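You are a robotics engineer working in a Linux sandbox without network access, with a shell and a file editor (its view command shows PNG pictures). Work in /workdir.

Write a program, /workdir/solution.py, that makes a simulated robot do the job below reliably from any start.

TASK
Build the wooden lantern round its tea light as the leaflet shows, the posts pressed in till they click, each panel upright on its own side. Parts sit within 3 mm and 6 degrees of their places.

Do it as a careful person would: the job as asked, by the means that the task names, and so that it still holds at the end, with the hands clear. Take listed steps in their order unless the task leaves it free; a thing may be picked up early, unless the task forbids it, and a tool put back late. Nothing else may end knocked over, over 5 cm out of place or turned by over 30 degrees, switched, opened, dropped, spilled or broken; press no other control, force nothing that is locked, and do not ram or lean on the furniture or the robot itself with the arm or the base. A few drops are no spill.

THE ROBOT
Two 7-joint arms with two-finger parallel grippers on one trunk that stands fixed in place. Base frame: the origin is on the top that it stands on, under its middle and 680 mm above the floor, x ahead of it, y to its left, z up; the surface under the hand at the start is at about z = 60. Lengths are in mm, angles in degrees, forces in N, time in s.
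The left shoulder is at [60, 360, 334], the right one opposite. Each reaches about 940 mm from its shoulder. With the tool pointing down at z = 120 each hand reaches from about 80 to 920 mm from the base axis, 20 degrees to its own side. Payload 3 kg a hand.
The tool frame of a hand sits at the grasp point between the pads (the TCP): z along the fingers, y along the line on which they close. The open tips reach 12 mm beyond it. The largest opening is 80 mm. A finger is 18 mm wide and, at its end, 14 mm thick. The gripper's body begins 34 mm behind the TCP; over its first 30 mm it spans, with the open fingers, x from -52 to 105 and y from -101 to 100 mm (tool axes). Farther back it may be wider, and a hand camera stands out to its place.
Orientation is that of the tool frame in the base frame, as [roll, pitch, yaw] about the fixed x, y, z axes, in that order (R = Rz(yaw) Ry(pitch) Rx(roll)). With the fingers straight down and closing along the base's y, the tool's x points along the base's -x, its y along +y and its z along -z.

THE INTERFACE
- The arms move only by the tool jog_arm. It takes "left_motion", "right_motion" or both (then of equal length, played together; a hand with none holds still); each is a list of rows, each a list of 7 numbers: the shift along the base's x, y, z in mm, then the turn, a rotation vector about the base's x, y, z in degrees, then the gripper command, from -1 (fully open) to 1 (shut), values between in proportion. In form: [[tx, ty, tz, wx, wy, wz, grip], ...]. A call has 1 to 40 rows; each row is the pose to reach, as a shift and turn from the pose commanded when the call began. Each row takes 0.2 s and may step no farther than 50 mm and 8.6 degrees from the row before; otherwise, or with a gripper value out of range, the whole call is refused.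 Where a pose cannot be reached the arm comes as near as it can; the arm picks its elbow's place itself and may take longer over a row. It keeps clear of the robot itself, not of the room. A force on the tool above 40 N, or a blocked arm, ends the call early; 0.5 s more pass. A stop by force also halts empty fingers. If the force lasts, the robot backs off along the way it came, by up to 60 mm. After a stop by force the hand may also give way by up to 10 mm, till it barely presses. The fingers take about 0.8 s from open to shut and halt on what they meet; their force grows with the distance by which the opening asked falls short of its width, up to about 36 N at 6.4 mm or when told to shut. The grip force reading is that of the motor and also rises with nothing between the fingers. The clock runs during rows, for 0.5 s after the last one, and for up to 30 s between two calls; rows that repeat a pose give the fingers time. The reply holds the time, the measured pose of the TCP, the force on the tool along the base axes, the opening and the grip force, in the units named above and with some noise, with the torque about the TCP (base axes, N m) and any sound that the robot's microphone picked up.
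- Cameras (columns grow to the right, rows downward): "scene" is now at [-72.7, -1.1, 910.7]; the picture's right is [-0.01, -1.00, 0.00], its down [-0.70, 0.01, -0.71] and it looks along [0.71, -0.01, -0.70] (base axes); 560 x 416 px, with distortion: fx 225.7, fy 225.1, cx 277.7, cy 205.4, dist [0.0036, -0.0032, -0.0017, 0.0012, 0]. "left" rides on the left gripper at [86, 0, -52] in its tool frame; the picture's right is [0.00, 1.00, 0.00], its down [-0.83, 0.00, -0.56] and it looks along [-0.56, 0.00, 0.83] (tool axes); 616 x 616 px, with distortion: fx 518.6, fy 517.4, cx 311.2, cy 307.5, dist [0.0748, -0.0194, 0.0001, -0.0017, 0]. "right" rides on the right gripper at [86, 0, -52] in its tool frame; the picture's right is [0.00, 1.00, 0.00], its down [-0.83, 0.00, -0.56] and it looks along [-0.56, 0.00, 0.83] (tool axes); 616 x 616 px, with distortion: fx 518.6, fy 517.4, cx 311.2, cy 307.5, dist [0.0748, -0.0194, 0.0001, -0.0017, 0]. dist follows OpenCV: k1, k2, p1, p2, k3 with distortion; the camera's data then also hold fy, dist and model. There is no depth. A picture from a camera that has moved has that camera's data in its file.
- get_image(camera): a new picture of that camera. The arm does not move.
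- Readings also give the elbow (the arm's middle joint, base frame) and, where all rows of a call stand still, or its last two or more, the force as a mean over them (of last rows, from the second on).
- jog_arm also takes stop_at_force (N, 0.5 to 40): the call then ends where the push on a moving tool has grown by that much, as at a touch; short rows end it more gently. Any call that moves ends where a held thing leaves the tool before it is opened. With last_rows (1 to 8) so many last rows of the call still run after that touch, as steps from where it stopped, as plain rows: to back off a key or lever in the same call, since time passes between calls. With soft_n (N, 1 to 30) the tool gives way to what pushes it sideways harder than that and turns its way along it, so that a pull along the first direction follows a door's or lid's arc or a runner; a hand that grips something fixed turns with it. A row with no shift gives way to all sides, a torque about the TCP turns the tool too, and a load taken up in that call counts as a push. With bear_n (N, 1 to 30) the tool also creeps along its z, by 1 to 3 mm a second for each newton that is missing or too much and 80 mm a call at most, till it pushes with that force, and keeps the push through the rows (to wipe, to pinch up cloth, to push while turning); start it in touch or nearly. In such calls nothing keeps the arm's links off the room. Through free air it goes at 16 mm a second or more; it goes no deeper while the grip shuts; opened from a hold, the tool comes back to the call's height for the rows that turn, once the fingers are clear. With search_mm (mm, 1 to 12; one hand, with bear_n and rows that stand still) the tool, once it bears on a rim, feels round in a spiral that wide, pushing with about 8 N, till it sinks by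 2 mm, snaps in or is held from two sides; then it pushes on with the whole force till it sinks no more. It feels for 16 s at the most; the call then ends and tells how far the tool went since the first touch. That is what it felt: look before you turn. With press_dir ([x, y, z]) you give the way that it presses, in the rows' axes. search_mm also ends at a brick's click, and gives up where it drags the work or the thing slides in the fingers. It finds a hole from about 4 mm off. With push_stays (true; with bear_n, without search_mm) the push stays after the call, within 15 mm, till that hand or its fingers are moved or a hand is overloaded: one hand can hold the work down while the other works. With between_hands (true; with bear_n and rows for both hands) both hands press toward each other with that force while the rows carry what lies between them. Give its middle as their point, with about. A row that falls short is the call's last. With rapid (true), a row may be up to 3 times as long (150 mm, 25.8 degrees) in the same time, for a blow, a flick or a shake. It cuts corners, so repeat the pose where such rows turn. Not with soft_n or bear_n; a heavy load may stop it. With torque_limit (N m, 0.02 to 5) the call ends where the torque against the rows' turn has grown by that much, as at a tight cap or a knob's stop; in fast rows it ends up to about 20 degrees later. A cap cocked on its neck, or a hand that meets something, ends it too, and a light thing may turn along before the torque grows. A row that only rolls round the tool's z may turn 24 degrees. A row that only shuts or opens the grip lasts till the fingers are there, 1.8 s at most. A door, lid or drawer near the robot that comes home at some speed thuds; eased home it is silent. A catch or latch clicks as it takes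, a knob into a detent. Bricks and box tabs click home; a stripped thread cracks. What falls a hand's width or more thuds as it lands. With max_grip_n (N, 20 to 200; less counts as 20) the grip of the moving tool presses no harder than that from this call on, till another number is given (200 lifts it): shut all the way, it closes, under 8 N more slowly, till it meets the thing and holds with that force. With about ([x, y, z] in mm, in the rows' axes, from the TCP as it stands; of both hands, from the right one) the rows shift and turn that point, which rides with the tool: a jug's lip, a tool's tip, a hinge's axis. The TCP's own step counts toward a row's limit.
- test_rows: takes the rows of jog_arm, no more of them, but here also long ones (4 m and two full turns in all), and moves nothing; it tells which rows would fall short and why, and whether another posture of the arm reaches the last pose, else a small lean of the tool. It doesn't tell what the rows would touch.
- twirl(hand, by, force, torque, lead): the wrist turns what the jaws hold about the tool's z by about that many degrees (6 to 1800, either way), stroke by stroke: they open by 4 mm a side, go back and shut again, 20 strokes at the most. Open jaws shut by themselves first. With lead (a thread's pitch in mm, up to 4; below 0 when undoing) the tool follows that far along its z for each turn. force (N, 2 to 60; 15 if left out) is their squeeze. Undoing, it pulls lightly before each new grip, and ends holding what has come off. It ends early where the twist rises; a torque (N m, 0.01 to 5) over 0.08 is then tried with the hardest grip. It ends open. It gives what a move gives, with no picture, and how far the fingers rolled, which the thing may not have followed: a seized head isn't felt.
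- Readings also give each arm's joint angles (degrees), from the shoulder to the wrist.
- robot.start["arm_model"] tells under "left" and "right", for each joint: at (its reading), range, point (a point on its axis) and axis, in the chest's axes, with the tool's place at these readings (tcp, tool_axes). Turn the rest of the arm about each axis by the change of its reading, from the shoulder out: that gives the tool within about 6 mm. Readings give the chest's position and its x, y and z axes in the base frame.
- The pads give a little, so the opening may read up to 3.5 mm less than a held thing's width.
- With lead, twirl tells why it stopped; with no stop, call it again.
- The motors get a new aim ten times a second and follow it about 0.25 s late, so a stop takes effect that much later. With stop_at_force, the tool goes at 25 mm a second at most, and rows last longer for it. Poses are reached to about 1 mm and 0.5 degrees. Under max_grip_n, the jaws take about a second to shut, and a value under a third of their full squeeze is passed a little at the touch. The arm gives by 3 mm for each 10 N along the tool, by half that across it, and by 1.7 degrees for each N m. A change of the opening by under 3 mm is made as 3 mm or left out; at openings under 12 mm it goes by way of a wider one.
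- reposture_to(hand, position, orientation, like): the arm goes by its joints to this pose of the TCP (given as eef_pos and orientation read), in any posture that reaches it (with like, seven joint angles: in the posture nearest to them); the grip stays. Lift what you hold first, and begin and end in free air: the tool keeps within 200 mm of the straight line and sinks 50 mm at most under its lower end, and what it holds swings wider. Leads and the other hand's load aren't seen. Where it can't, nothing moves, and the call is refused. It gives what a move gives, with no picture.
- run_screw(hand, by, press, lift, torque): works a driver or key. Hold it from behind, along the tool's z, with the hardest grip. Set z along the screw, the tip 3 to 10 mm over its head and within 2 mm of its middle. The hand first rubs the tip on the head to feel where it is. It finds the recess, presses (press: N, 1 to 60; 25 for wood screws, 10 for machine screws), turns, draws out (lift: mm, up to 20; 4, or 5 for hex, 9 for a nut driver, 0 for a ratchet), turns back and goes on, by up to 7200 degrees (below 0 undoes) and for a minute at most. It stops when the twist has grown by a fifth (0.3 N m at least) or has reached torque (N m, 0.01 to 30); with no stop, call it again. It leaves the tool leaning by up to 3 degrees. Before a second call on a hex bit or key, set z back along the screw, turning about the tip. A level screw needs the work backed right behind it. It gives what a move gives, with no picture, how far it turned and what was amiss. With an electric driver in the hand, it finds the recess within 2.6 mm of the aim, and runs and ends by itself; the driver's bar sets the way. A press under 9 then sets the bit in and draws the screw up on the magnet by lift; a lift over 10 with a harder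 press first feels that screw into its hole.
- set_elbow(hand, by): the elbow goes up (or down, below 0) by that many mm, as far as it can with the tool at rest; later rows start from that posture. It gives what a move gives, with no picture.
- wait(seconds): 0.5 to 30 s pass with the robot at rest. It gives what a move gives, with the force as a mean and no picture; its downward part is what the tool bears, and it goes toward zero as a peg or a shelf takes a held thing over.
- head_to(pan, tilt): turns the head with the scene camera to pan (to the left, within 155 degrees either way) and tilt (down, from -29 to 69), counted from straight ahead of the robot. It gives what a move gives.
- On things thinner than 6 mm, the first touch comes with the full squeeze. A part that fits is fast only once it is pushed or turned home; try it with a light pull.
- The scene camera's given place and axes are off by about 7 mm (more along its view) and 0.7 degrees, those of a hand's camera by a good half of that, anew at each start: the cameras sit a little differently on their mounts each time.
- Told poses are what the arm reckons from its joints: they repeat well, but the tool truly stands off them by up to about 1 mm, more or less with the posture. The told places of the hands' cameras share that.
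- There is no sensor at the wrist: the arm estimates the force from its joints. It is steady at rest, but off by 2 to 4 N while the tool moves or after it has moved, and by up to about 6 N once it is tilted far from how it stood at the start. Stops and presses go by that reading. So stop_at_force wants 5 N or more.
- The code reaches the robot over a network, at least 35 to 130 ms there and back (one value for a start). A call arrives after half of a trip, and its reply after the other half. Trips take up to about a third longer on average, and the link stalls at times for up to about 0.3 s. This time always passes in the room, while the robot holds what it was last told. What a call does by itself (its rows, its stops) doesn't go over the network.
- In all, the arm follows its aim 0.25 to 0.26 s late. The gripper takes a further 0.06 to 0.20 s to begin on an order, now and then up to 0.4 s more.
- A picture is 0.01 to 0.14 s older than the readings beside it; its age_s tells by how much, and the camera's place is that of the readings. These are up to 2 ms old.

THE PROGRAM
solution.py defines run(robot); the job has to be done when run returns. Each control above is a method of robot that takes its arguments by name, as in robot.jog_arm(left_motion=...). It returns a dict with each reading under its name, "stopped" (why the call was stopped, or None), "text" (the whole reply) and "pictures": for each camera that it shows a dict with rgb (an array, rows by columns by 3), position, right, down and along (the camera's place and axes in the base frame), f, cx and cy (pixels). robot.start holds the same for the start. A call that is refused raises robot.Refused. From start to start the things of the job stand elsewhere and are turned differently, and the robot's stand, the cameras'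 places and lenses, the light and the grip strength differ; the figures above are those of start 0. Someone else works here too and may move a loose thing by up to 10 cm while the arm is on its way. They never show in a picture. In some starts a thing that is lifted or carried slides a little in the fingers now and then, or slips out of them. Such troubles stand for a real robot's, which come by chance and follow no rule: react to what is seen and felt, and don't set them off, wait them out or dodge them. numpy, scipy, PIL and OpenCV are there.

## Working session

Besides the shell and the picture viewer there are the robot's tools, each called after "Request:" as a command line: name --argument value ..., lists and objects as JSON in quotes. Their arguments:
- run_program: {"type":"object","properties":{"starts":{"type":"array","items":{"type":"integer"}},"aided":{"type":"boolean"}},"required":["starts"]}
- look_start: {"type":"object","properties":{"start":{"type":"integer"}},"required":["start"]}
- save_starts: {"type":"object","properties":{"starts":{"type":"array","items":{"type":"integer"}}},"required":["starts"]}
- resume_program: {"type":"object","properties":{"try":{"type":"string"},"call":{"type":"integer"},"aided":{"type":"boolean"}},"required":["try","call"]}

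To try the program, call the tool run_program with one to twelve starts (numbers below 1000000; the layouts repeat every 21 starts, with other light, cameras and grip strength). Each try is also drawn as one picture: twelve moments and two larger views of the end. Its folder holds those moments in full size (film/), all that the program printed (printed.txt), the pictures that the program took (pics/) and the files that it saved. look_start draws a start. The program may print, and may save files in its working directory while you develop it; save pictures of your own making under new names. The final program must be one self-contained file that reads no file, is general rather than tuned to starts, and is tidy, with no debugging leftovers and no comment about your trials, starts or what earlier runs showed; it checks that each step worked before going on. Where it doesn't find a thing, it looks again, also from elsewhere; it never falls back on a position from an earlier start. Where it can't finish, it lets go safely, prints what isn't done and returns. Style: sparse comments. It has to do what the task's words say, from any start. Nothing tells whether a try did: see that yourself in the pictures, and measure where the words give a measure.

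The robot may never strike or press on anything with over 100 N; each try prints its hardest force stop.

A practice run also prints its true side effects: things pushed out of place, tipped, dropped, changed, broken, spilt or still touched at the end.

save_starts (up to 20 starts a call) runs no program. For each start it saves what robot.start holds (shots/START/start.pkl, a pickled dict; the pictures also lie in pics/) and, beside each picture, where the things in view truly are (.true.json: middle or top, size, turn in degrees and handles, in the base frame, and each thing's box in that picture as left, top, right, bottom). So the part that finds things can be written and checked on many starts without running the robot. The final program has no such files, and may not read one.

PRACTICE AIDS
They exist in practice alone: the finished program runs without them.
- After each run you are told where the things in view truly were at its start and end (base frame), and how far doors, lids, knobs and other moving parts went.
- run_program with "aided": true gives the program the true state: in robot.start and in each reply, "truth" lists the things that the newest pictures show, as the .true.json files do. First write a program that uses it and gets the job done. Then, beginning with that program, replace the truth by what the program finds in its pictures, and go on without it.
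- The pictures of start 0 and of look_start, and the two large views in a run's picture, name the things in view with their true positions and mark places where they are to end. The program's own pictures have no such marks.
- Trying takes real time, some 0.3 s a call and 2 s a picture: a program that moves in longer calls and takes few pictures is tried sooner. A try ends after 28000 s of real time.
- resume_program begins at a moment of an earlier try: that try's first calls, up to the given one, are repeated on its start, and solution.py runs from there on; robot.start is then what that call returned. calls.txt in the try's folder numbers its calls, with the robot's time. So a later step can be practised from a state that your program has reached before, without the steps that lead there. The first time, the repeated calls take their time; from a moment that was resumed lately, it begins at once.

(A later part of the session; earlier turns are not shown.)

```bash
cd /workdir && ls && wc -l src/*.py && cat src/a_head.py src/b_shapes.py
```

```text
__pycache__
build.sh
col.py
crop.py
dev.py
exp1.py
kv.py
lg.sh
lib.py
m2.py
mont.py
o1.txt
o2.txt
off.py
pics
probe1.py
probe2.py
runs
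shots
solution.py
src
src_v1
st.py
start0
sv.py
t1.py
t2.py
t3.py
t4.py
t5.py
tab.py
ts.py
v
   71 src/a_head.py
  213 src/b_shapes.py
  335 src/c_vision.py
   98 src/d_arm.py
   99 src/e_world.py
  256 src/f_motion.py
  184 src/g_job.py
  294 src/h_job.py
   54 src/z_dev.py
 1604 total
"""Builds the wooden lantern: tea light, four posts, four panels, roof."""
import collections
import functools
import itertools

import cv2
import numpy as np
from scipy.ndimage import gaussian_filter1d, maximum_filter
from scipy.spatial import Delaunay, cKDTree
from scipy.spatial.transform import Rotation

X, Y, Z = np.eye(3)
HANDS = ("left", "right")
CAMERA = np.array([[0, -0.8266, -0.5628, 86], [1, 0, 0, 0], [0, -0.5628, 0.8266, -52], [0, 0, 0, 1]])
DOWN = np.diag([-1.0, 1.0, -1.0])


class Trouble(Exception):
    """A step went wrong in a way that another attempt may mend."""


# ---------------------------------------------------------------- poses

def turn(vector):
    return Rotation.from_rotvec(np.asarray(vector, float), degrees=True).as_matrix()


def turn_of(matrix):
    return Rotation.from_matrix(matrix).as_rotvec(degrees=True)


def pose(at=(0, 0, 0), yaw=0.0, axes=None):
    T = np.eye(4)
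    T[:3, :3] = turn(Z * yaw) if axes is None else axes
    T[:3, 3] = at
    return T


def shifted(T, by):
    T = T.copy()
    T[..., :3, 3] += by
    return T


def nudged(T, twist):
    return pose(T[:3, 3] + twist[:3], axes=turn(twist[3:]) @ T[:3, :3])


def offset(A, B):
    """The shift and turn that lead from pose A to pose B."""
    return np.r_[B[:3, 3] - A[:3, 3], turn_of(B[:3, :3] @ A[:3, :3].T)]


def apply(T, points):
    return np.asarray(points) @ T[:3, :3].T + T[:3, 3]


def yaw_of(T):
    return np.degrees(np.arctan2(T[1, 0], T[0, 0]))


def lean_of(T):
    return np.degrees(np.arccos(np.clip(T[2, 2], -1, 1)))


def wrap(angle, period=360.0):
    return (angle + period / 2) % period - period / 2


inv = np.linalg.inv
norm = np.linalg.norm


# ---------------------------------------------------------------- shapes of the things

def rectangle(a, b=None, at=(0, 0)):
    b = a if b is None else b
    return np.array([[a, b], [-a, b], [-a, -b], [a, -b]], float) + at


def circle(radius, at=(0, 0), n=32):
    a = np.arange(n) * 2 * np.pi / n
    return radius * np.c_[np.cos(a), np.sin(a)] + at


def rounded(half, radius):
    arc = circle(radius, n=12)
    return np.vstack([np.roll(arc, -3 * k, 0)[:4] + c for k, c in enumerate(rectangle(half - radius))])


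def outward(outline):
    step = np.roll(outline, -1, 0) - outline
    return np.c_[step[:, 1], -step[:, 0], np.zeros(len(step))] / norm(step, axis=1)[:, None]


def level(outline, z):
    return np.c_[outline, np.full(len(outline), float(z))]


def lattice(xs, ys, zs):
    return np.array(list(itertools.product(xs, ys, zs)), float)


class Shape:
    """Edge samples to fit, colour tests to search by, boxes that hide, and points to keep clear of."""

    def __init__(self, period, spacing=4.0, hides_itself=False):
        self.period, self.spacing, self.hides_itself = period, spacing, hides_itself
        self.edges = np.zeros((0, 13))  # point, direction, normals of the two faces, whether only seen as an outline
        self.boxes = np.zeros((0, 6))  # middle, half size
        self.cloud = np.zeros((0, 3))
        self.tests = []

    def edge(self, a, b, face, other, rim_only=False):
        a, b = np.asarray(a, float), np.asarray(b, float)
        length = norm(b - a)
        n = max(1, round(length / self.spacing))
        rows = [np.r_[a + (b - a) * (k + 1) / (n + 1), (b - a) / length, face, other, rim_only] for k in range(n)]
        self.edges = np.vstack([self.edges, rows])

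    def ring(self, outline, z, face=Z):
        corners = level(outline, z)
        for a, b, side in zip(corners, np.roll(corners, -1, 0), outward(outline)):
            self.edge(a, b, side, face)

    def hole(self, outline, z, face=Z):
        corners = level(outline, z)
        for a, b in zip(corners, np.roll(corners, -1, 0)):
            self.edge(a, b, face, face)

    def prism(self, outline, low, high, smooth=False):
        self.ring(outline, high)
        self.ring(outline, low, -Z)
        sides = outward(outline)
        for p, side, before in zip(outline, sides, np.roll(sides, 1, 0)):
            self.edge([*p, low], [*p, high], side, before, smooth)

    def box(self, a, b, low, high, at=(0, 0), solid=True):
        row = np.array([*at, (low + high) / 2, a, b, (high - low) / 2])
        self.boxes = np.vstack([self.boxes, row])
        if solid:
            grid = lattice(*(np.linspace(-1, 1, 2 + int(half / 6)) for half in row[3:]))
            self.cloud = np.vstack([self.cloud, row[:3] + grid[np.abs(grid).max(1) == 1] * row[3:]])

    def drum(self, radius, low, high):
        self.box(0.68 * radius, 0.68 * radius, low, high, solid=False)
        self.cloud = np.vstack([self.cloud] + [level(circle(radius, n=12), z) for z in (low, high)])

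    def test(self, channel, inside, outside, low, high, floor=0.4):
        """The channel's mean at `inside`, less that at `outside`, should rise from `low` to `high`."""
        self.tests.append((channel, inside, outside, low, high, floor))

    def joined(self, other, T):
        both, R = Shape(360, hides_itself=True), T[:3, :3]
        turned = (other.edges[:, 3:12].reshape(-1, 3) @ R.T).reshape(-1, 9)
        both.edges = np.vstack([self.edges, np.c_[apply(T, other.edges[:, :3]), turned, other.edges[:, 12]]])
        both.boxes = np.vstack([self.boxes, np.c_[apply(T, other.boxes[:, :3]), other.boxes[:, 3:] @ np.abs(R.T)]])
        both.cloud = np.vstack([self.cloud, apply(T, other.cloud)])
        return both


PITCH, BASE_TOP, RECESS_FLOOR = 42.0, 12.0, 8.0
TENON, POST_BODY_TOP, POST_LENGTH, PANEL_HEIGHT = 8.0, 98.0, 106.0, 89.0
CORNERS = rectangle(PITCH)
NOWHERE = np.zeros((0, 3))
PANELS = ("fir", "house", "star", "heart")


def base_shape():
    s = Shape(90)
    s.ring(rounded(57.9, 5), BASE_TOP - 0.8)
    for c in CORNERS:
        s.hole(rectangle(5.7, at=c), BASE_TOP)
    s.hole(circle(20.4), BASE_TOP)
    s.box(57, 57, 0, BASE_TOP - 1)
    plate = level(circle(44, n=8), BASE_TOP)[::2]
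    s.test("warm", plate, level(circle(75, n=4), 0), 0.0, 0.12)
    s.test("bright", level(circle(4, n=4), BASE_TOP), plate, -0.5, -0.2)
    s.test("bright", plate, level(CORNERS, BASE_TOP), 0.05, 0.3)
    return s


def roof_shape():
    s = Shape(90)
    s.ring(rounded(57.9, 5), 6)
    for c in CORNERS:
        s.hole(circle(4.6, c, 8), 6.6)
    s.prism(circle(12, n=16), 17.6, 30, True)
    s.box(57, 57, 0, 6)
    s.drum(12, 17.6, 34)
    plate = level(circle(46, n=4), 6)
    s.test("warm", plate, level(circle(75, n=4), 0), 0.0, 0.12)
    s.test("bright", plate, level(circle(4, n=4), 27), 0.15, 0.45, 0.2)
    s.test("bright", plate, level(CORNERS, 6), 0.0, 0.2)
    return s


def light_shape():
    s = Shape(0)
    s.prism(circle(19), 0, 16.8, True)
    s.drum(19, 0, 17)
    s.box(3, 3, 17, 36)
    top = level(circle(14, n=8), 17)
    s.test("bright", top, level(circle(28, n=8), 0), -0.15, 0.05)
    s.test("warm", np.array([[0, 0, 26.0]]), top, 0.0, 0.15)
    s.test("warm", NOWHERE, top, -0.4, -0.25)
    return s


def post_shape():
    s = Shape(90, 6.0, True)
    for c in rectangle(5.7):
        s.prism(rectangle(3.3, at=c), TENON, POST_BODY_TOP - 0.7)
        s.box(3.3, 3.3, TENON, POST_BODY_TOP - 0.7, c, solid=False)
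    s.box(5, 5, 0, POST_BODY_TOP, solid=False)
    s.box(3, 3, POST_BODY_TOP, POST_LENGTH)
    s.cloud = np.vstack([s.cloud, lattice((-9, 9), (-9, 9), np.linspace(TENON, POST_BODY_TOP, 10))])
    core = lattice([0], [0], (30, 60, 93))
    s.test("bright", lattice((-24, 24), (-24, 24), [93]), core, 0.1, 0.5, 0.1)
    s.test("warm", core, NOWHERE, 0.25, 0.45, 0.1)
    return s


def panel_shape(name):
    s = Shape(180)
    s.prism(rectangle(36.5, 2), 0, PANEL_HEIGHT)
    s.box(36.5, 2, 0, PANEL_HEIGHT)
    s.test(name, lattice((-31, -25, 25, 31), [0], (33, 57, 84)), NOWHERE, 0.1, 0.8, 0.0)
    return s


def panel_holder_shape():
    s = Shape(180, 8.0, True)
    for y in (-16.65, 16.65):
        s.prism(rectangle(100, 13.35, (0, y)), 0, 22)
        s.box(100, 13.35, 0, 22, (0, y))
    s.test("warm", lattice(range(-90, 91, 30), (-18, 18), [22]), lattice((-114, 114), (-18, 18), [0]), 0.1, 0.35, 0.2)
    return s


def post_holder_shape():
    s = Shape(90, 6.0)
    s.prism(rectangle(55), 0, 21)
    for c in rectangle(30):
        s.hole(circle(13.5, c, 12), 21)
    s.box(55, 55, 0, 21)
    wood = level(np.vstack([circle(45, n=4), [0, 0]]), 21)
    s.test("warm", wood, level(circle(75, n=4), 0), 0.2, 0.4, 0.2)
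    s.test("bright", wood, level(rectangle(30), 21), 0.1, 0.4, 0.2)
    return s


def leaflet_shape():
    s = Shape(360, 20.0)
    corners = np.array([[-211, -96.5, 4], [211, -96.5, 4], [211, 57, 264], [-211, 57, 264]])
    face = np.array([0, -0.87, 0.5])
    for a, b in zip(corners, np.roll(corners, -1, 0)):
        s.edge(a, b, face, face)
    for side in corners[[0, 3]], corners[[1, 2]]:
        line = np.linspace(*side, 8)[1:-1]
        s.test("bright", line * [0.97, 1, 1], line * [1.06, 1, 1], 0.0, 0.2, 0.7)
    for f in np.arange(6) / 6:
        s.box(205, 85 - 96 * (f + 1 / 6) + 14, 266 * f, 266 * (f + 1 / 6), (0, 56 * (f + 1 / 6) + 4), solid=False)
    grid = lattice(np.linspace(-1, 1, 19), np.linspace(-1, 1, 7), np.linspace(0, 1, 13))
    x, y, f = grid[np.abs(grid[:, :2]).max(1) == 1].T
    s.cloud = np.c_[212 * x, 56 * f + y * (98 - 96 * f), 268 * f]
    return s


def fingers_shape(opening):
    s = Shape(360, 1.3)
    for side in (-1, 1):
        y = side * (opening / 2 + np.array([2, 9, 9.3, 14.2, 7.5, 14]))
        s.edge([9, y[0], 9.8], [9, y[1], 9.8], X, X)
        s.edge([9, y[2], -7], [9, y[2], 8.8], X, X)
        s.edge([9, y[3], -7], [9, y[3], 8.8], X, X)
        s.box(9.5, 7.5, -10, 11.5, (0, y[4]))
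        s.box(10.5, 13.5, -34, -10, (0, y[5]))
    return s


SHAPES = {"base": base_shape(), "roof": roof_shape(), "tea light": light_shape(), "post": post_shape(),
          "panel holder": panel_holder_shape(), "post holder": post_holder_shape(), "leaflet": leaflet_shape(),
          **{name: panel_shape(name) for name in PANELS}}
```

```bash
cd /workdir && cat src/c_vision.py
```

```text
# ---------------------------------------------------------------- pictures

class Thing:
    def __init__(self, kind, T, shape=None):
        self.kind, self.T, self.shape, self.lost = kind, T, shape or SHAPES[kind], False

    @property
    def at(self):
        return self.T[:3, 3]


def ramp(value, low, high):
    return np.clip((value - low) / (high - low), 0, 1)


class View:
    """One picture of a hand's camera; `mount` is the shared estimate of how that camera sits off its told place."""

    def __init__(self, picture, tool, opening, mount):
        self.image = picture["rgb"].astype(np.float32)
        self.focal = np.array([picture["f"], picture.get("fy", picture["f"])])
        self.middle = np.array([picture["cx"], picture["cy"]])
        self.lens = np.asarray(picture.get("dist", np.zeros(5)), float)
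        self.tool, self.mount, self.slack = tool, mount, np.zeros(6)
        self.fingers = Thing("fingers", tool, fingers_shape(opening))
        self.place()

    def place(self):
        self.fingers.T = nudged(self.tool, self.slack)
        self.T = self.fingers.T @ CAMERA @ nudged(np.eye(4), self.mount)
        self.free = np.ones(self.image.shape[:2], np.float32)
        for box in self.fingers.shape.boxes:
            corners = apply(self.fingers.T, box[:3] + lattice(*[(-1, 1)] * 3) * (box[3:] + 0.5))
            cv2.fillConvexPoly(self.free, cv2.convexHull(self.project(corners)[0].astype(np.int32)), 0)

    def rays(self, points):
        T = self.T.astype(points.dtype)
        c = (points - T[:3, 3]) @ T[:3, :3]
        depth = np.maximum(c[..., 2], 1)
        return np.clip(c[..., 0] / depth, -1.6, 1.6), np.clip(c[..., 1] / depth, -1.6, 1.6), depth

    def project(self, points):
        x, y, depth = self.rays(points)
        (k1, k2, p1, p2, k3), (fx, fy), (cx, cy) = self.lens.tolist(), self.focal.tolist(), self.middle.tolist()
        r2 = x * x + y * y
        radial = 1 + r2 * (k1 + r2 * (k2 + r2 * k3))
        u = (x * radial + 2 * p1 * x * y + p2 * (r2 + 2 * x * x)) * fx + cx
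        v = (y * radial + 2 * p2 * x * y + p1 * (r2 + 2 * y * y)) * fy + cy
        height, width = self.image.shape[:2]
        return np.stack([u, v], -1), (depth > 20) & (u > 4) & (v > 4) & (u < width - 5) & (v < height - 5)

    def channels(self):
        """Colour measures, and under "grain" the local edge direction as a doubled angle."""
        soft = cv2.GaussianBlur(self.image, (0, 0), 1.0)
        r, g, b = np.log(soft + 8).transpose(2, 0, 1)
        red, blue, grey = r - g, b - g, soft.mean(2)
        dx, dy = (cv2.Sobel(soft, cv2.CV_32F, k, 1 - k) / (8 * grey[..., None] + 200) for k in (1, 0))
        grain = cv2.GaussianBlur(np.dstack([(dx * dx - dy * dy).sum(2), 2 * (dx * dy).sum(2)]), (0, 0), 1.6)
        return {"grain": grain / (norm(grain, axis=2, keepdims=True) + 0.02 ** 2),
                "bright": np.log(grey + 8), "warm": np.clip(r - b, -0.2, 0.8),
                "fir": ramp(red, 0.0, -0.12) * ramp(blue, -0.15, -0.28),
                "house": ramp(red, -0.03, -0.14) * ramp(blue, 0.04, 0.16),
                "star": ramp(red, 0.42, 0.32) * ramp(red, -0.05, 0.0) * ramp(blue + red / 2, -0.36, -0.52),
                "heart": ramp(red + blue, 0.12, 0.32) * ramp(red, 0.3, 0.45)}

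    def along(self, grain, x, y, ways):
        """How well the grain seen along the rays (x, y) suits edges that run these ways."""
        a, b, c = np.moveaxis((ways @ self.T[:3, :3]).astype(np.float32), -1, 0)
        u, v = a - c * x, b - c * y
        return np.maximum((grain[..., 0] * (v * v - u * u) - grain[..., 1] * 2 * u * v) / (u * u + v * v + 1e-6), 0) ** 2

    def response(self, points, ways):
        points = points.astype(np.float32)
        grain = cv2.remap(self.channels["grain"], self.project(points)[0], None, cv2.INTER_LINEAR)
        return self.along(grain, *self.rays(points)[:2], ways)

    def hidden(self, points, things, grow):
        eye = self.T[:3, 3]
        blocked = np.zeros(len(points), bool)
        for thing in things:
            back = inv(thing.T)
            start = apply(back, points)[:, None]
            ray = apply(back, eye) - start + 1e-9
            centre, half = thing.shape.boxes[:, :3], thing.shape.boxes[:, 3:] + grow
            a, b = (centre - half - start) / ray, (centre + half - start) / ray
            near, far = np.minimum(a, b).max(2), np.maximum(a, b).min(2)
            blocked |= ((near < far) & (far > 0) & (near < 1)).any(1)
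        return blocked

    def visible_edges(self, thing, others):
        edges = thing.shape.edges
        ray = apply(inv(thing.T), self.T[:3, 3]) - edges[:, :3]
        one, two = (edges[:, 6:9] * ray).sum(1) > 0, (edges[:, 9:12] * ray).sum(1) > 0
        edges = edges[np.where(edges[:, 12] > 0, one != two, one | two) & self.project(apply(thing.T, edges[:, :3]))[1]]
        points = apply(thing.T, edges[:, :3])
        keep = ~self.hidden(points, [o for o in [*others, self.fingers] if o is not thing], 0.7)
        if thing.shape.hides_itself:
            keep &= ~self.hidden(points, [thing], -0.2)
        return edges[keep]


class Scan:
    """The contrast found along the normal of each edge sample of a thing that a view should show."""

    def __init__(self, view, thing, edges, reach):
        self.points = apply(thing.T, edges[:, :3])
        pixels = view.project(self.points)[0]
        along = view.project(self.points + 0.1 * edges[:, 3:6] @ thing.T[:3, :3].T)[0] - pixels
        along /= norm(along, axis=1)[:, None] + 1e-9
        across = np.c_[-along[:, 1], along[:, 0]]
        self.rate = np.stack([((view.project(self.points + 0.1 * axis)[0] - pixels) * across).sum(1) * 10
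                              for axis in np.eye(3)], 1)
        self.rows = twist_rows(self.rate, self.points - thing.at)
        self.steps = np.arange(-reach - 3, reach + 3.01, 0.5)
        grid = (pixels[:, None, None] + across[:, None, None] * self.steps[:, None, None]
                + along[:, None, None] * np.arange(-2, 3)[:, None]).astype(np.float32).reshape(len(pixels), -1, 2)
        strip = cv2.remap(view.image, grid, None, cv2.INTER_LINEAR, borderMode=cv2.BORDER_REPLICATE)
        strip = strip.reshape(len(pixels), -1, 5, 3).mean(2)
        self.slope = norm(gaussian_filter1d(strip, 1.3, axis=1, order=1, mode="nearest"), axis=2) * 2
        self.contrast = self.slope / (gaussian_filter1d(strip.mean(2), 4, axis=1, mode="nearest") + 25)
        left, mid, right = self.slope[:, :-2], self.slope[:, 1:-1], self.slope[:, 2:]
        self.peaks = ((mid > left) & (mid >= right)) * ramp(self.contrast[:, 1:-1], 0.02, 0.07)
        self.places = self.steps[1:-1] + 0.25 * (left - right) / np.minimum(left - 2 * mid + right, -1e-6)

    def nearest(self, reach):
        """How far off the best edge near each sample lies, in pixels, and how much it counts."""
        near = np.exp(-0.5 * np.minimum((self.places / reach) ** 2, 50))
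        best = np.arange(len(self.points)), (self.peaks * np.minimum(self.contrast[:, 1:-1], 0.4) * near).argmax(1)
        misses = np.where(self.peaks[best] > 0, self.places[best], 0)
        return misses, self.peaks[best] * np.clip(1 - (misses / (1.5 * reach)) ** 2, 0, 1) ** 2

    def agreement(self, twists, blur):
        """How many samples would lie on an edge after each of these small moves."""
        hits = np.minimum(gaussian_filter1d(self.peaks, 2 * blur, axis=1) * 5 * blur, 1)
        index = np.rint(2 * (twists @ self.rows.T - self.steps[1])).astype(int).clip(0, hits.shape[1] - 1)
        return hits[np.arange(len(hits)), index].sum(1)


def twist_rows(rate, arms):
    return np.c_[rate, np.radians(np.cross(arms, rate))]


def sightings(views, thing, others):
    pairs = [(view, view.visible_edges(thing, others)) for view in views]
    return [(view, edges) for view, edges in pairs if len(edges) > 5]


def snap(views, thing, others, twists):
    """Moves the thing by whichever of the twists lays its edges best on those in the pictures."""
    votes = -1e-3 * norm(twists, axis=1)
    for view, edges in sightings(views, thing, others):
        edges = edges[::1 + len(edges) // 300]
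        reach = min(np.abs(twists @ Scan(view, thing, edges, 1).rows.T).max(), 90)
        votes += Scan(view, thing, edges, np.ceil(reach)).agreement(twists, max(1.0, reach / 14))
    thing.T = nudged(thing.T, twists[votes.argmax()])


def flat_twists(shift, angle, n=15):
    steps = np.linspace(-shift, shift, n)
    grid = lattice(steps, steps, np.linspace(-angle, angle, 9 if angle else 1))
    return np.c_[grid[:, :2], np.zeros((len(grid), 3)), grid[:, 2]]


def fit(views, thing, others, spread, axes=np.eye(3), reaches=(3, 2, 1.5, 1.2), anchor=None):
    """Lays the thing's edges on the pictures; `spread` is how far it may be from `anchor` in mm and degrees."""
    anchor = thing.T if anchor is None else anchor
    frame = np.kron(np.eye(2), axes)
    prior = frame @ np.diag(1 / np.square(spread)) @ frame.T
    seen = sightings(views, thing, others)
    for reach in reaches:
        H, b = prior.copy(), prior @ offset(thing.T, anchor)
        for view, edges in seen:
            scan = Scan(view, thing, edges, np.ceil(2 * reach))
            misses, weights = scan.nearest(reach)
            H += scan.rows.T @ (scan.rows * weights[:, None])
            b += scan.rows.T @ (weights * misses)
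        thing.T = nudged(thing.T, np.linalg.solve(H, b))


def match(views, thing, others):
    """The share of the thing's edge samples that lie on an edge, and how many should be in sight."""
    weights = [Scan(view, thing, edges, 3).nearest(1.5)[1] for view, edges in sightings(views, thing, others)]
    count = sum(map(len, weights))
    return sum(map(np.sum, weights)) / max(count, 1), count


def colour_match(views, thing, others):
    views = [view for view, _ in sightings(views, thing, others)]

    def mean(channel, points):
        points, values = apply(thing.T, points), []
        for view in views if len(points) else ():
            pixels, inside = view.project(points)
            inside &= ~view.hidden(points, [o for o in [*others, view.fingers] if o is not thing], -1.0)
            u, v = np.rint(pixels[inside]).astype(int).T
            values += list(view.channels[channel][v, u])
        return np.mean(values) if values else np.nan if len(points) else 0.0

    factors = [floor + (1 - floor) * ramp(mean(channel, inside) - mean(channel, outside), low, high)
               for channel, inside, outside, low, high, floor in thing.shape.tests]
    return np.prod(np.nan_to_num(factors, nan=0.8))


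def align_on_fingers(views):
    """A first guess at one camera's mount, from where it shows the fingers."""
    mount, steps = views[0].mount, np.linspace(-16, 16, 33)
    shifts = lattice(steps, steps, 1.4 * steps[::2])
    votes = -0.01 * np.square(shifts).sum(1)
    for view in views:
        edges, T = view.fingers.shape.edges, view.fingers.T
        points = apply(T, edges[:, :3]) + (shifts @ view.T[:3, :3].T)[:, None]
        votes += view.response(points, edges[:, 3:6] @ T[:3, :3].T).sum(1)
    results = []
    for _ in range(6):
        shift = shifts[votes.argmax()]
        votes[norm((shifts - shift) * [1, 1, 0.4], axis=1) < 2] = 0
        mount[:] = np.r_[-shift, 0, 0, 0]
        calibrate(views, [])
        results.append((sum(match([view], view.fingers, [])[0] for view in views), tuple(mount)))
    mount[:] = max(results)[1]
    calibrate(views, [])


def calibrate(views, things):
    """Fits the cameras' mounts and the things on the table together; gives how far the table lies off."""
    for view in views:
        view.place()
    mounts = list({id(view.mount): view.mount for view in views}.values())
    blocks = np.arange(6 * (len(mounts) + len(views) + len(things))).reshape(-1, 6) + 1
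    at = dict(zip(map(id, [*mounts, *views, *things]), blocks))
    seen = [(thing, *pair) for thing in things for pair in sightings(views, thing, things)]
    seen += [(view.fingers, *pair) for view in views for pair in sightings([view], view.fingers, [])]
    rise = 0.0
    for reach in (10, 10, 8, 6, 5, 4, 3, 2, 2, 1.5, 1.2, 1.2):
        H, b = np.zeros((blocks.size + 1,) * 2), np.zeros(blocks.size + 1)
        for thing, view, edges in seen:
            fingers = thing is view.fingers
            scan = Scan(view, thing, edges, np.ceil(2 * reach))
            misses, weights = scan.nearest(reach)
            R = view.T[:3, :3]
            index, J = at[id(view.mount)], -twist_rows(scan.rate @ R, (scan.points - view.T[:3, 3]) @ R)
            if not fingers:
                index = np.r_[index, at[id(view)], at[id(thing)], 0]
                J = np.c_[J, -twist_rows(scan.rate, scan.points - view.tool[:3, 3]), scan.rows, scan.rate[:, 2]]
            H[np.ix_(index, index)] += J.T @ (J * weights[:, None])
            b[index] += J.T @ (weights * misses)
        priors = [(m, m, [4] * 3 + [0.4] * 3) for m in mounts] + [(v, v.slack, [0.25] * 3 + [0.03] * 3) for v in views]
        priors += [(t, np.zeros(6), [9, 9, 1e-3, 1e-3, 1e-3, 9]) for t in things]
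        for owner, value, spread in priors:
            index = at[id(owner)]
            H[index, index] += 1 / np.square(spread)
            b[index] -= value / np.square(spread)
        H[0, 0] += 0.01
        step = np.linalg.solve(H, b)
        for owner, value, _ in priors[:len(mounts) + len(views)]:
            value += step[at[id(owner)]]
        for thing in things:
            thing.T = nudged(shifted(thing.T, Z * step[0]), step[at[id(thing)]])
        for view in views:
            view.place()
        rise += step[0]
    return rise


class Ground:
    """The pictures laid onto level planes over a piece of the table, to search for a shape at every place and turn."""

    def __init__(self, views, low, high, cell=3.0):
        self.views, self.low, self.high, self.cell = views, np.array(low, float), np.array(high, float), cell

    def lay(self, z):
        if z not in self.laid:
            points = np.dstack([self.x, self.y, np.full_like(self.x, z)])
            self.laid[z] = []
            for view in self.views:
                pixels, inside = view.project(points)
                if inside.any():
                    window = tuple(slice(k.min(), k.max() + 1) for k in np.nonzero(inside))
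                    pixels = np.ascontiguousarray(pixels[window])
                    free = inside[window] * cv2.remap(view.free, pixels, None, cv2.INTER_NEAREST)
                    self.laid[z].append((view, window, pixels, free, view.rays(points[window])))
        return self.laid[z]

    def layer(self, z, what):
        """At height z: a colour channel by its name, or the response to edges that run along a direction."""
        if (z, what) not in self.layers:
            total, count = np.zeros_like(self.x), np.full_like(self.x, 1e-3)
            for view, window, pixels, free, (x, y, _) in self.lay(z):
                value = cv2.remap(view.channels[what if isinstance(what, str) else "grain"], pixels, None, cv2.INTER_LINEAR)
                if not isinstance(what, str):
                    value = view.along(value, x, y, np.array(what))
                total[window] += value * free
                count[window] += free
            self.layers[z, what] = total / (count if isinstance(what, str) else count + 0.15)
        return self.layers[z, what]

    def mean(self, points, whats):
        total = np.zeros(self.size, np.float32)
        for (x, y, z), what in zip(points, whats):
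            i, j = round(x / self.cell) + self.pad, round(y / self.cell) + self.pad
            total += self.layer(3 * round(z / 3), what)[i:i + self.size[0], j:j + self.size[1]]
        return total / max(len(points), 1)

    def search(self, shape, rest, period, count=4):
        """The best scores and poses of a shape that lies as `rest` but for its place and its turn about z."""
        R = rest[:3, :3]
        marks = shape.edges[(np.maximum(shape.edges[:, 6:9] @ R[2], shape.edges[:, 9:12] @ R[2]) > 0.3)
                            & (shape.edges[:, 12] == 0)]
        marks = marks[::1 + len(marks) // 70]
        radius = norm(apply(rest, marks[:, :3])[:, :2], axis=1).max()
        self.pad, self.laid, self.layers = int((radius + 60) / self.cell), {}, {}
        self.size = tuple(((self.high - self.low) / self.cell).astype(int))
        self.x, self.y = np.meshgrid(*((low + self.cell * np.arange(-self.pad, n + self.pad)).astype(np.float32)
                                       for low, n in zip(self.low, self.size)), indexing="ij")
        best, best_yaw = np.zeros(self.size, np.float32), np.zeros(self.size)
        for yaw in np.arange(0, period + 1e-3, min(10, np.degrees(1.4 * self.cell / radius))):
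            T = pose(yaw=yaw) @ rest
            d = marks[:, 3:6] @ T[:3, :3].T
            d = d * np.where(d[:, 2] + 1e-3 * d[:, 1] < 0, -1, 1)[:, None]
            heading = np.round(np.arctan2(d[:, 1], d[:, 0]) * 8 / np.pi) * np.pi / 8
            flat = np.hypot(d[:, 0], d[:, 1])
            ways = np.c_[flat * np.cos(heading), flat * np.sin(heading), d[:, 2]].round(1)
            score = self.mean(apply(T, marks[:, :3]), map(tuple, ways))
            for channel, inside, outside, low, high, floor in shape.tests:
                names = itertools.repeat(channel)
                contrast = self.mean(apply(T, inside), names) - self.mean(apply(T, outside), names)
                score *= floor + (1 - floor) * ramp(contrast, low, high)
            best_yaw[score > best] = yaw
            best = np.maximum(best, score)
        cells = np.argwhere((best == maximum_filter(best, 9)) & (best > 0.02))
        cells = sorted(map(tuple, cells), key=lambda c: -best[c])[:count]
        return [(best[c], pose([*(self.low + self.cell * np.array(c)), 0], best_yaw[c]) @ rest) for c in cells]
```

```bash
cd /workdir && cat src/d_arm.py src/e_world.py
```

```text
# ---------------------------------------------------------------- the arm's geometry

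class Chain:
    """Forward and inverse kinematics of one arm, for many postures at once."""

    def __init__(self, start, hand):
        model = start["arm_model"][hand]
        chest = pose(start["chest position"], axes=np.array(start["chest axes"]).T)
        self.zero = np.array(model["at"])
        self.low, self.high = np.array(model["range"]).T
        self.points = apply(chest, model["point"])
        axes = np.array(model["axis"]) @ chest[:3, :3].T
        self.axes = axes / norm(axes, axis=1)[:, None]
        self.cross = np.array([np.cross(np.eye(3), axis) for axis in self.axes])
        self.tool = inv(self.links(np.array([start[hand + "_joint angles"]]))[0, 6]) @ tool_reading(start, hand)
        self.shoulder = self.points[1]
        self.link_of, self.balls, self.radii = self.cover_links()

    def cover_links(self):
        shoulder, upper, elbow, wrist, flange = self.points[[1, 2, 3, 4, 6]]
        fore = wrist + self.axes[4] * ((elbow - wrist) @ self.axes[4]) * 0.75
        head = flange + self.axes[6] * ((wrist - flange) @ self.axes[6])
        balls = [(0, shoulder - Z * d, r) for d, r in ((0, 85), (90, 75), (170, 70), (250, 90))]
        balls += [(1, shoulder + self.axes[1] * d, 68) for d in (-75, 75)]
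        balls += [(2, shoulder + (upper - shoulder) * f, 63) for f in (0.3, 0.45, 0.6, 0.8)]
        balls += [(3, elbow + self.axes[3] * d, 58) for d in (-52, 0, 52)]
        balls += [(3, (elbow + fore) / 2, 60)]
        balls += [(4, fore + (wrist - fore) * f, 58) for f in (0, 0.15, 0.3, 0.45)]
        balls += [(4, fore + (wrist - fore) * f + self.axes[5] * d, r) for d in (-75, 75)
                  for f, r in ((0.6, 36), (0.8, 42), (1, 50))]
        balls += [(5, wrist, 54), (5, (wrist + head) / 2, 52), (5, head, 52), (6, (head + flange) / 2, 50),
                  (6, flange * 0.85 + head * 0.15, 46)]
        return (np.array(column) for column in zip(*balls))

    def links(self, q):
        angle = np.radians(q - self.zero)[..., None, None]
        joint = np.zeros((len(q), 7, 4, 4))
        joint[..., :3, :3] = np.eye(3) + np.sin(angle) * self.cross + (1 - np.cos(angle)) * (self.cross @ self.cross)
        joint[..., :3, 3] = self.points - (joint[..., :3, :3] @ self.points[..., None])[..., 0]
        joint[..., 3, 3] = 1
        for k in range(1, 7):
            joint[:, k] = joint[:, k - 1] @ joint[:, k]
        return joint

    def forward(self, q):
        return self.links(q)[:, 6] @ self.tool

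    def spheres(self, q):
        links = self.links(q)[:, self.link_of]
        return (links[..., :3, :3] @ self.balls[..., None])[..., 0] + links[..., :3, 3]

    def jacobian(self, links):
        """The tool's motion for each joint; a turn of one radian counts as 200 mm."""
        axes = (links[..., :3, :3] @ self.axes[..., None])[..., 0]
        points = (links[..., :3, :3] @ self.points[..., None])[..., 0] + links[..., :3, 3]
        return np.concatenate([np.cross(axes, (links[:, 6] @ self.tool)[:, None, :3, 3] - points), 200 * axes], 2)

    def seeds(self, goals, swivel):
        """Elbow-up postures that face the goals."""
        way = goals[:, :3, 3] - 200 * goals[:, :3, 2] - self.shoulder
        heading = np.degrees(np.arctan2(way[:, 1], way[:, 0])) * np.sign(self.axes[0, 2])
        q = np.tile([0.0, 0, swivel, 115, 0, 65, 0], (len(goals), 1))
        q[:, 0] = heading - swivel
        rest = self.forward(q)[:, :3, :3].transpose(0, 2, 1) @ goals[:, :3, :3]
        roll = np.degrees(np.arctan2(rest[:, 1, 0] - rest[:, 0, 1], rest[:, 0, 0] + rest[:, 1, 1]))
        middle = (self.low[6] + self.high[6]) / 2
        q[:, 6] = middle + wrap(roll * np.sign(self.axes[6] @ self.tool[:3, 2]) - middle)
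        return np.clip(q, self.low + 5, self.high - 5)

    def strain(self, q):
        """Grows as a posture nears the joints' ends or loses a way to move."""
        room = np.minimum(q - self.low, self.high - q)
        ease = np.linalg.svd(self.jacobian(self.links(q)), compute_uv=False)[:, 5]
        return (4 * ramp(room, 25, 4) ** 3).sum(1) + 99 * (room.min(1) < 3) + 4 * ramp(ease, 85, 25) ** 2 + 99 * (ease < 18)

    def solve(self, goals, q, rounds=25):
        """Least joint motion from q to each goal; gives the postures and how far they fall short."""
        q = np.array(q, float)
        for _ in range(rounds + 1):
            links = self.links(q)
            tool = links[:, 6] @ self.tool
            twist = Rotation.from_matrix(goals[:, :3, :3] @ tool[:, :3, :3].transpose(0, 2, 1)).as_rotvec()
            miss = np.c_[goals[:, :3, 3] - tool[:, :3, 3], 200 * twist]
            short = norm(miss, axis=1)
            if _ == rounds or short.max() < 0.3:
                break
            J = self.jacobian(links)
            step = np.degrees(J @ np.linalg.solve(J.transpose(0, 2, 1) @ J + 60 * np.eye(6), miss[..., None]))[..., 0]
            step *= np.minimum(1, 20 / (np.abs(step).max(1, keepdims=True) + 1e-9))
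            q = np.clip(q + step, self.low, self.high)
        return q, short


def tool_reading(reply, hand):
    axes = Rotation.from_euler("xyz", reply[hand + "_orientation"], degrees=True).as_matrix()
    return pose(reply[hand + "_eef_pos"], axes=axes)


# ---------------------------------------------------------------- what is known of the table

AREA = (90, -480), (1020, 480)
WIDE_AREA = (250, -850), (850, 850)
HOLDER_FLOOR = {"post": 5.0, **{name: 4.0 for name in PANELS}}
KIT = ("leaflet", "leaflet", "post holder", "panel holder", "panel holder", "base", "roof", "tea light", *PANELS,
       *["post"] * 4)
FAIR, GOOD = 0.33, 0.6


def settle(views, thing, others, shift=6.0, angle=6.0):
    """Refines the place of a thing that rests on something; gives how well it then fits the pictures."""
    snap(views, thing, others, flat_twists(shift, angle * (thing.shape.period > 0)))
    fit(views, thing, others, [4, 4, 0.4, 0.1, 0.1, 3])
    share, count = match(views, thing, others)
    return share * colour_match(views, thing, others) * min(count / 25, 1)


class World:
    def __init__(self):
        self.z, self.things = 0.0, []

    def all(self, kind):
        return [thing for thing in self.things if thing.kind == kind and not thing.lost]

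    def but(self, *left_out):
        return [thing for thing in self.things if thing not in left_out and not thing.lost]

    def find_table(self, views):
        ground, heights = Ground(views, *AREA, 5.0), np.arange(-90, 181, 15.0)
        scores = [sum(score for kind in ("base", "roof")
                      for score, _ in ground.search(SHAPES[kind], pose(Z * z), 90, 1)) for z in heights]
        self.z = heights[np.argmax(gaussian_filter1d(scores, 0.7))]

    def taken(self, thing, others):
        """Whether another thing already fills this place."""
        middle = apply(thing.T, thing.shape.cloud.mean(0))
        for other in others:
            low, high = other.shape.cloud.min(0), other.shape.cloud.max(0)
            local = apply(inv(other.T), middle)
            if (local > low - 4).all() and (local < high + 4).all():
                return True
        return False

    def guesses(self, views, thing, reach):
        kind, shape = thing.kind, thing.shape
        if kind == "post":
            return [holder.T @ pose([*hole, HOLDER_FLOOR[kind]]) for holder in self.all("post holder") for hole in rectangle(30)]
        area = WIDE_AREA if kind == "leaflet" else AREA
        if reach:
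            area = thing.at[:2] - reach, thing.at[:2] + reach
        ground = Ground(views, *area, 4.0 if kind == "leaflet" else 3.0)
        found = ground.search(shape, pose(Z * (self.z + HOLDER_FLOOR.get(kind, 0))), shape.period, 5)
        sides = range(0, 360, 90) if kind == "lantern" else [0]
        return [T @ pose(yaw=side) for _, T in found for side in sides]

    def find(self, views, thing, reach=None, least=FAIR):
        """Moves the thing to where it fits the pictures best, if that is better than `least`."""
        others, best = self.but(thing), None
        for T in self.guesses(views, thing, reach):
            trial = Thing(thing.kind, T, thing.shape)
            if not self.taken(trial, others):
                score = settle(views, trial, others)
                if score > least:
                    best, least = trial, score
        note('   find', thing.kind, least, best and best.at, best and yaw_of(best.T))
        if best:
            thing.T, thing.lost = best.T, False
        return best is not None

    def find_lost(self, views, reach=None):
        for thing in self.things:
            if thing.lost:
                self.find(views, thing, reach)

    def review(self, views):
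        """Checks all things in sight against the pictures; gives whether they are still where they were."""
        unchanged = True
        for thing in self.but():
            others, trial = self.but(thing), Thing(thing.kind, thing.T, thing.shape)
            if match(views, trial, others)[1] > 0.12 * len(thing.shape.edges) + 10:
                score = settle(views, trial, others)
                note('   review', thing.kind, score, match(views, trial, others)[1], offset(thing.T, trial.T))
                if score < GOOD and self.find(views, trial, 110, max(score + 0.15, FAIR)) or score < 0.25:
                    thing.lost, unchanged = True, False
        return unchanged

    def track(self, views, thing, shift, angle):
        """Refines the thing's place; makes sure from the newest picture that it has not been moved."""
        before, others = thing.T, self.but(thing)
        settle(views, thing, others, shift, angle)
        share, count = match(views[-1:], thing, others)
        score = share * min(count / 15, 1)
        note('track', thing.kind, score, count, offset(before, thing.T), thing.at, yaw_of(thing.T))
        if score < FAIR or score < GOOD and self.find(views[-1:], thing, 60, score + 0.15):
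            thing.lost = True
            raise Trouble(f"the {thing.kind} is not where it was")
```

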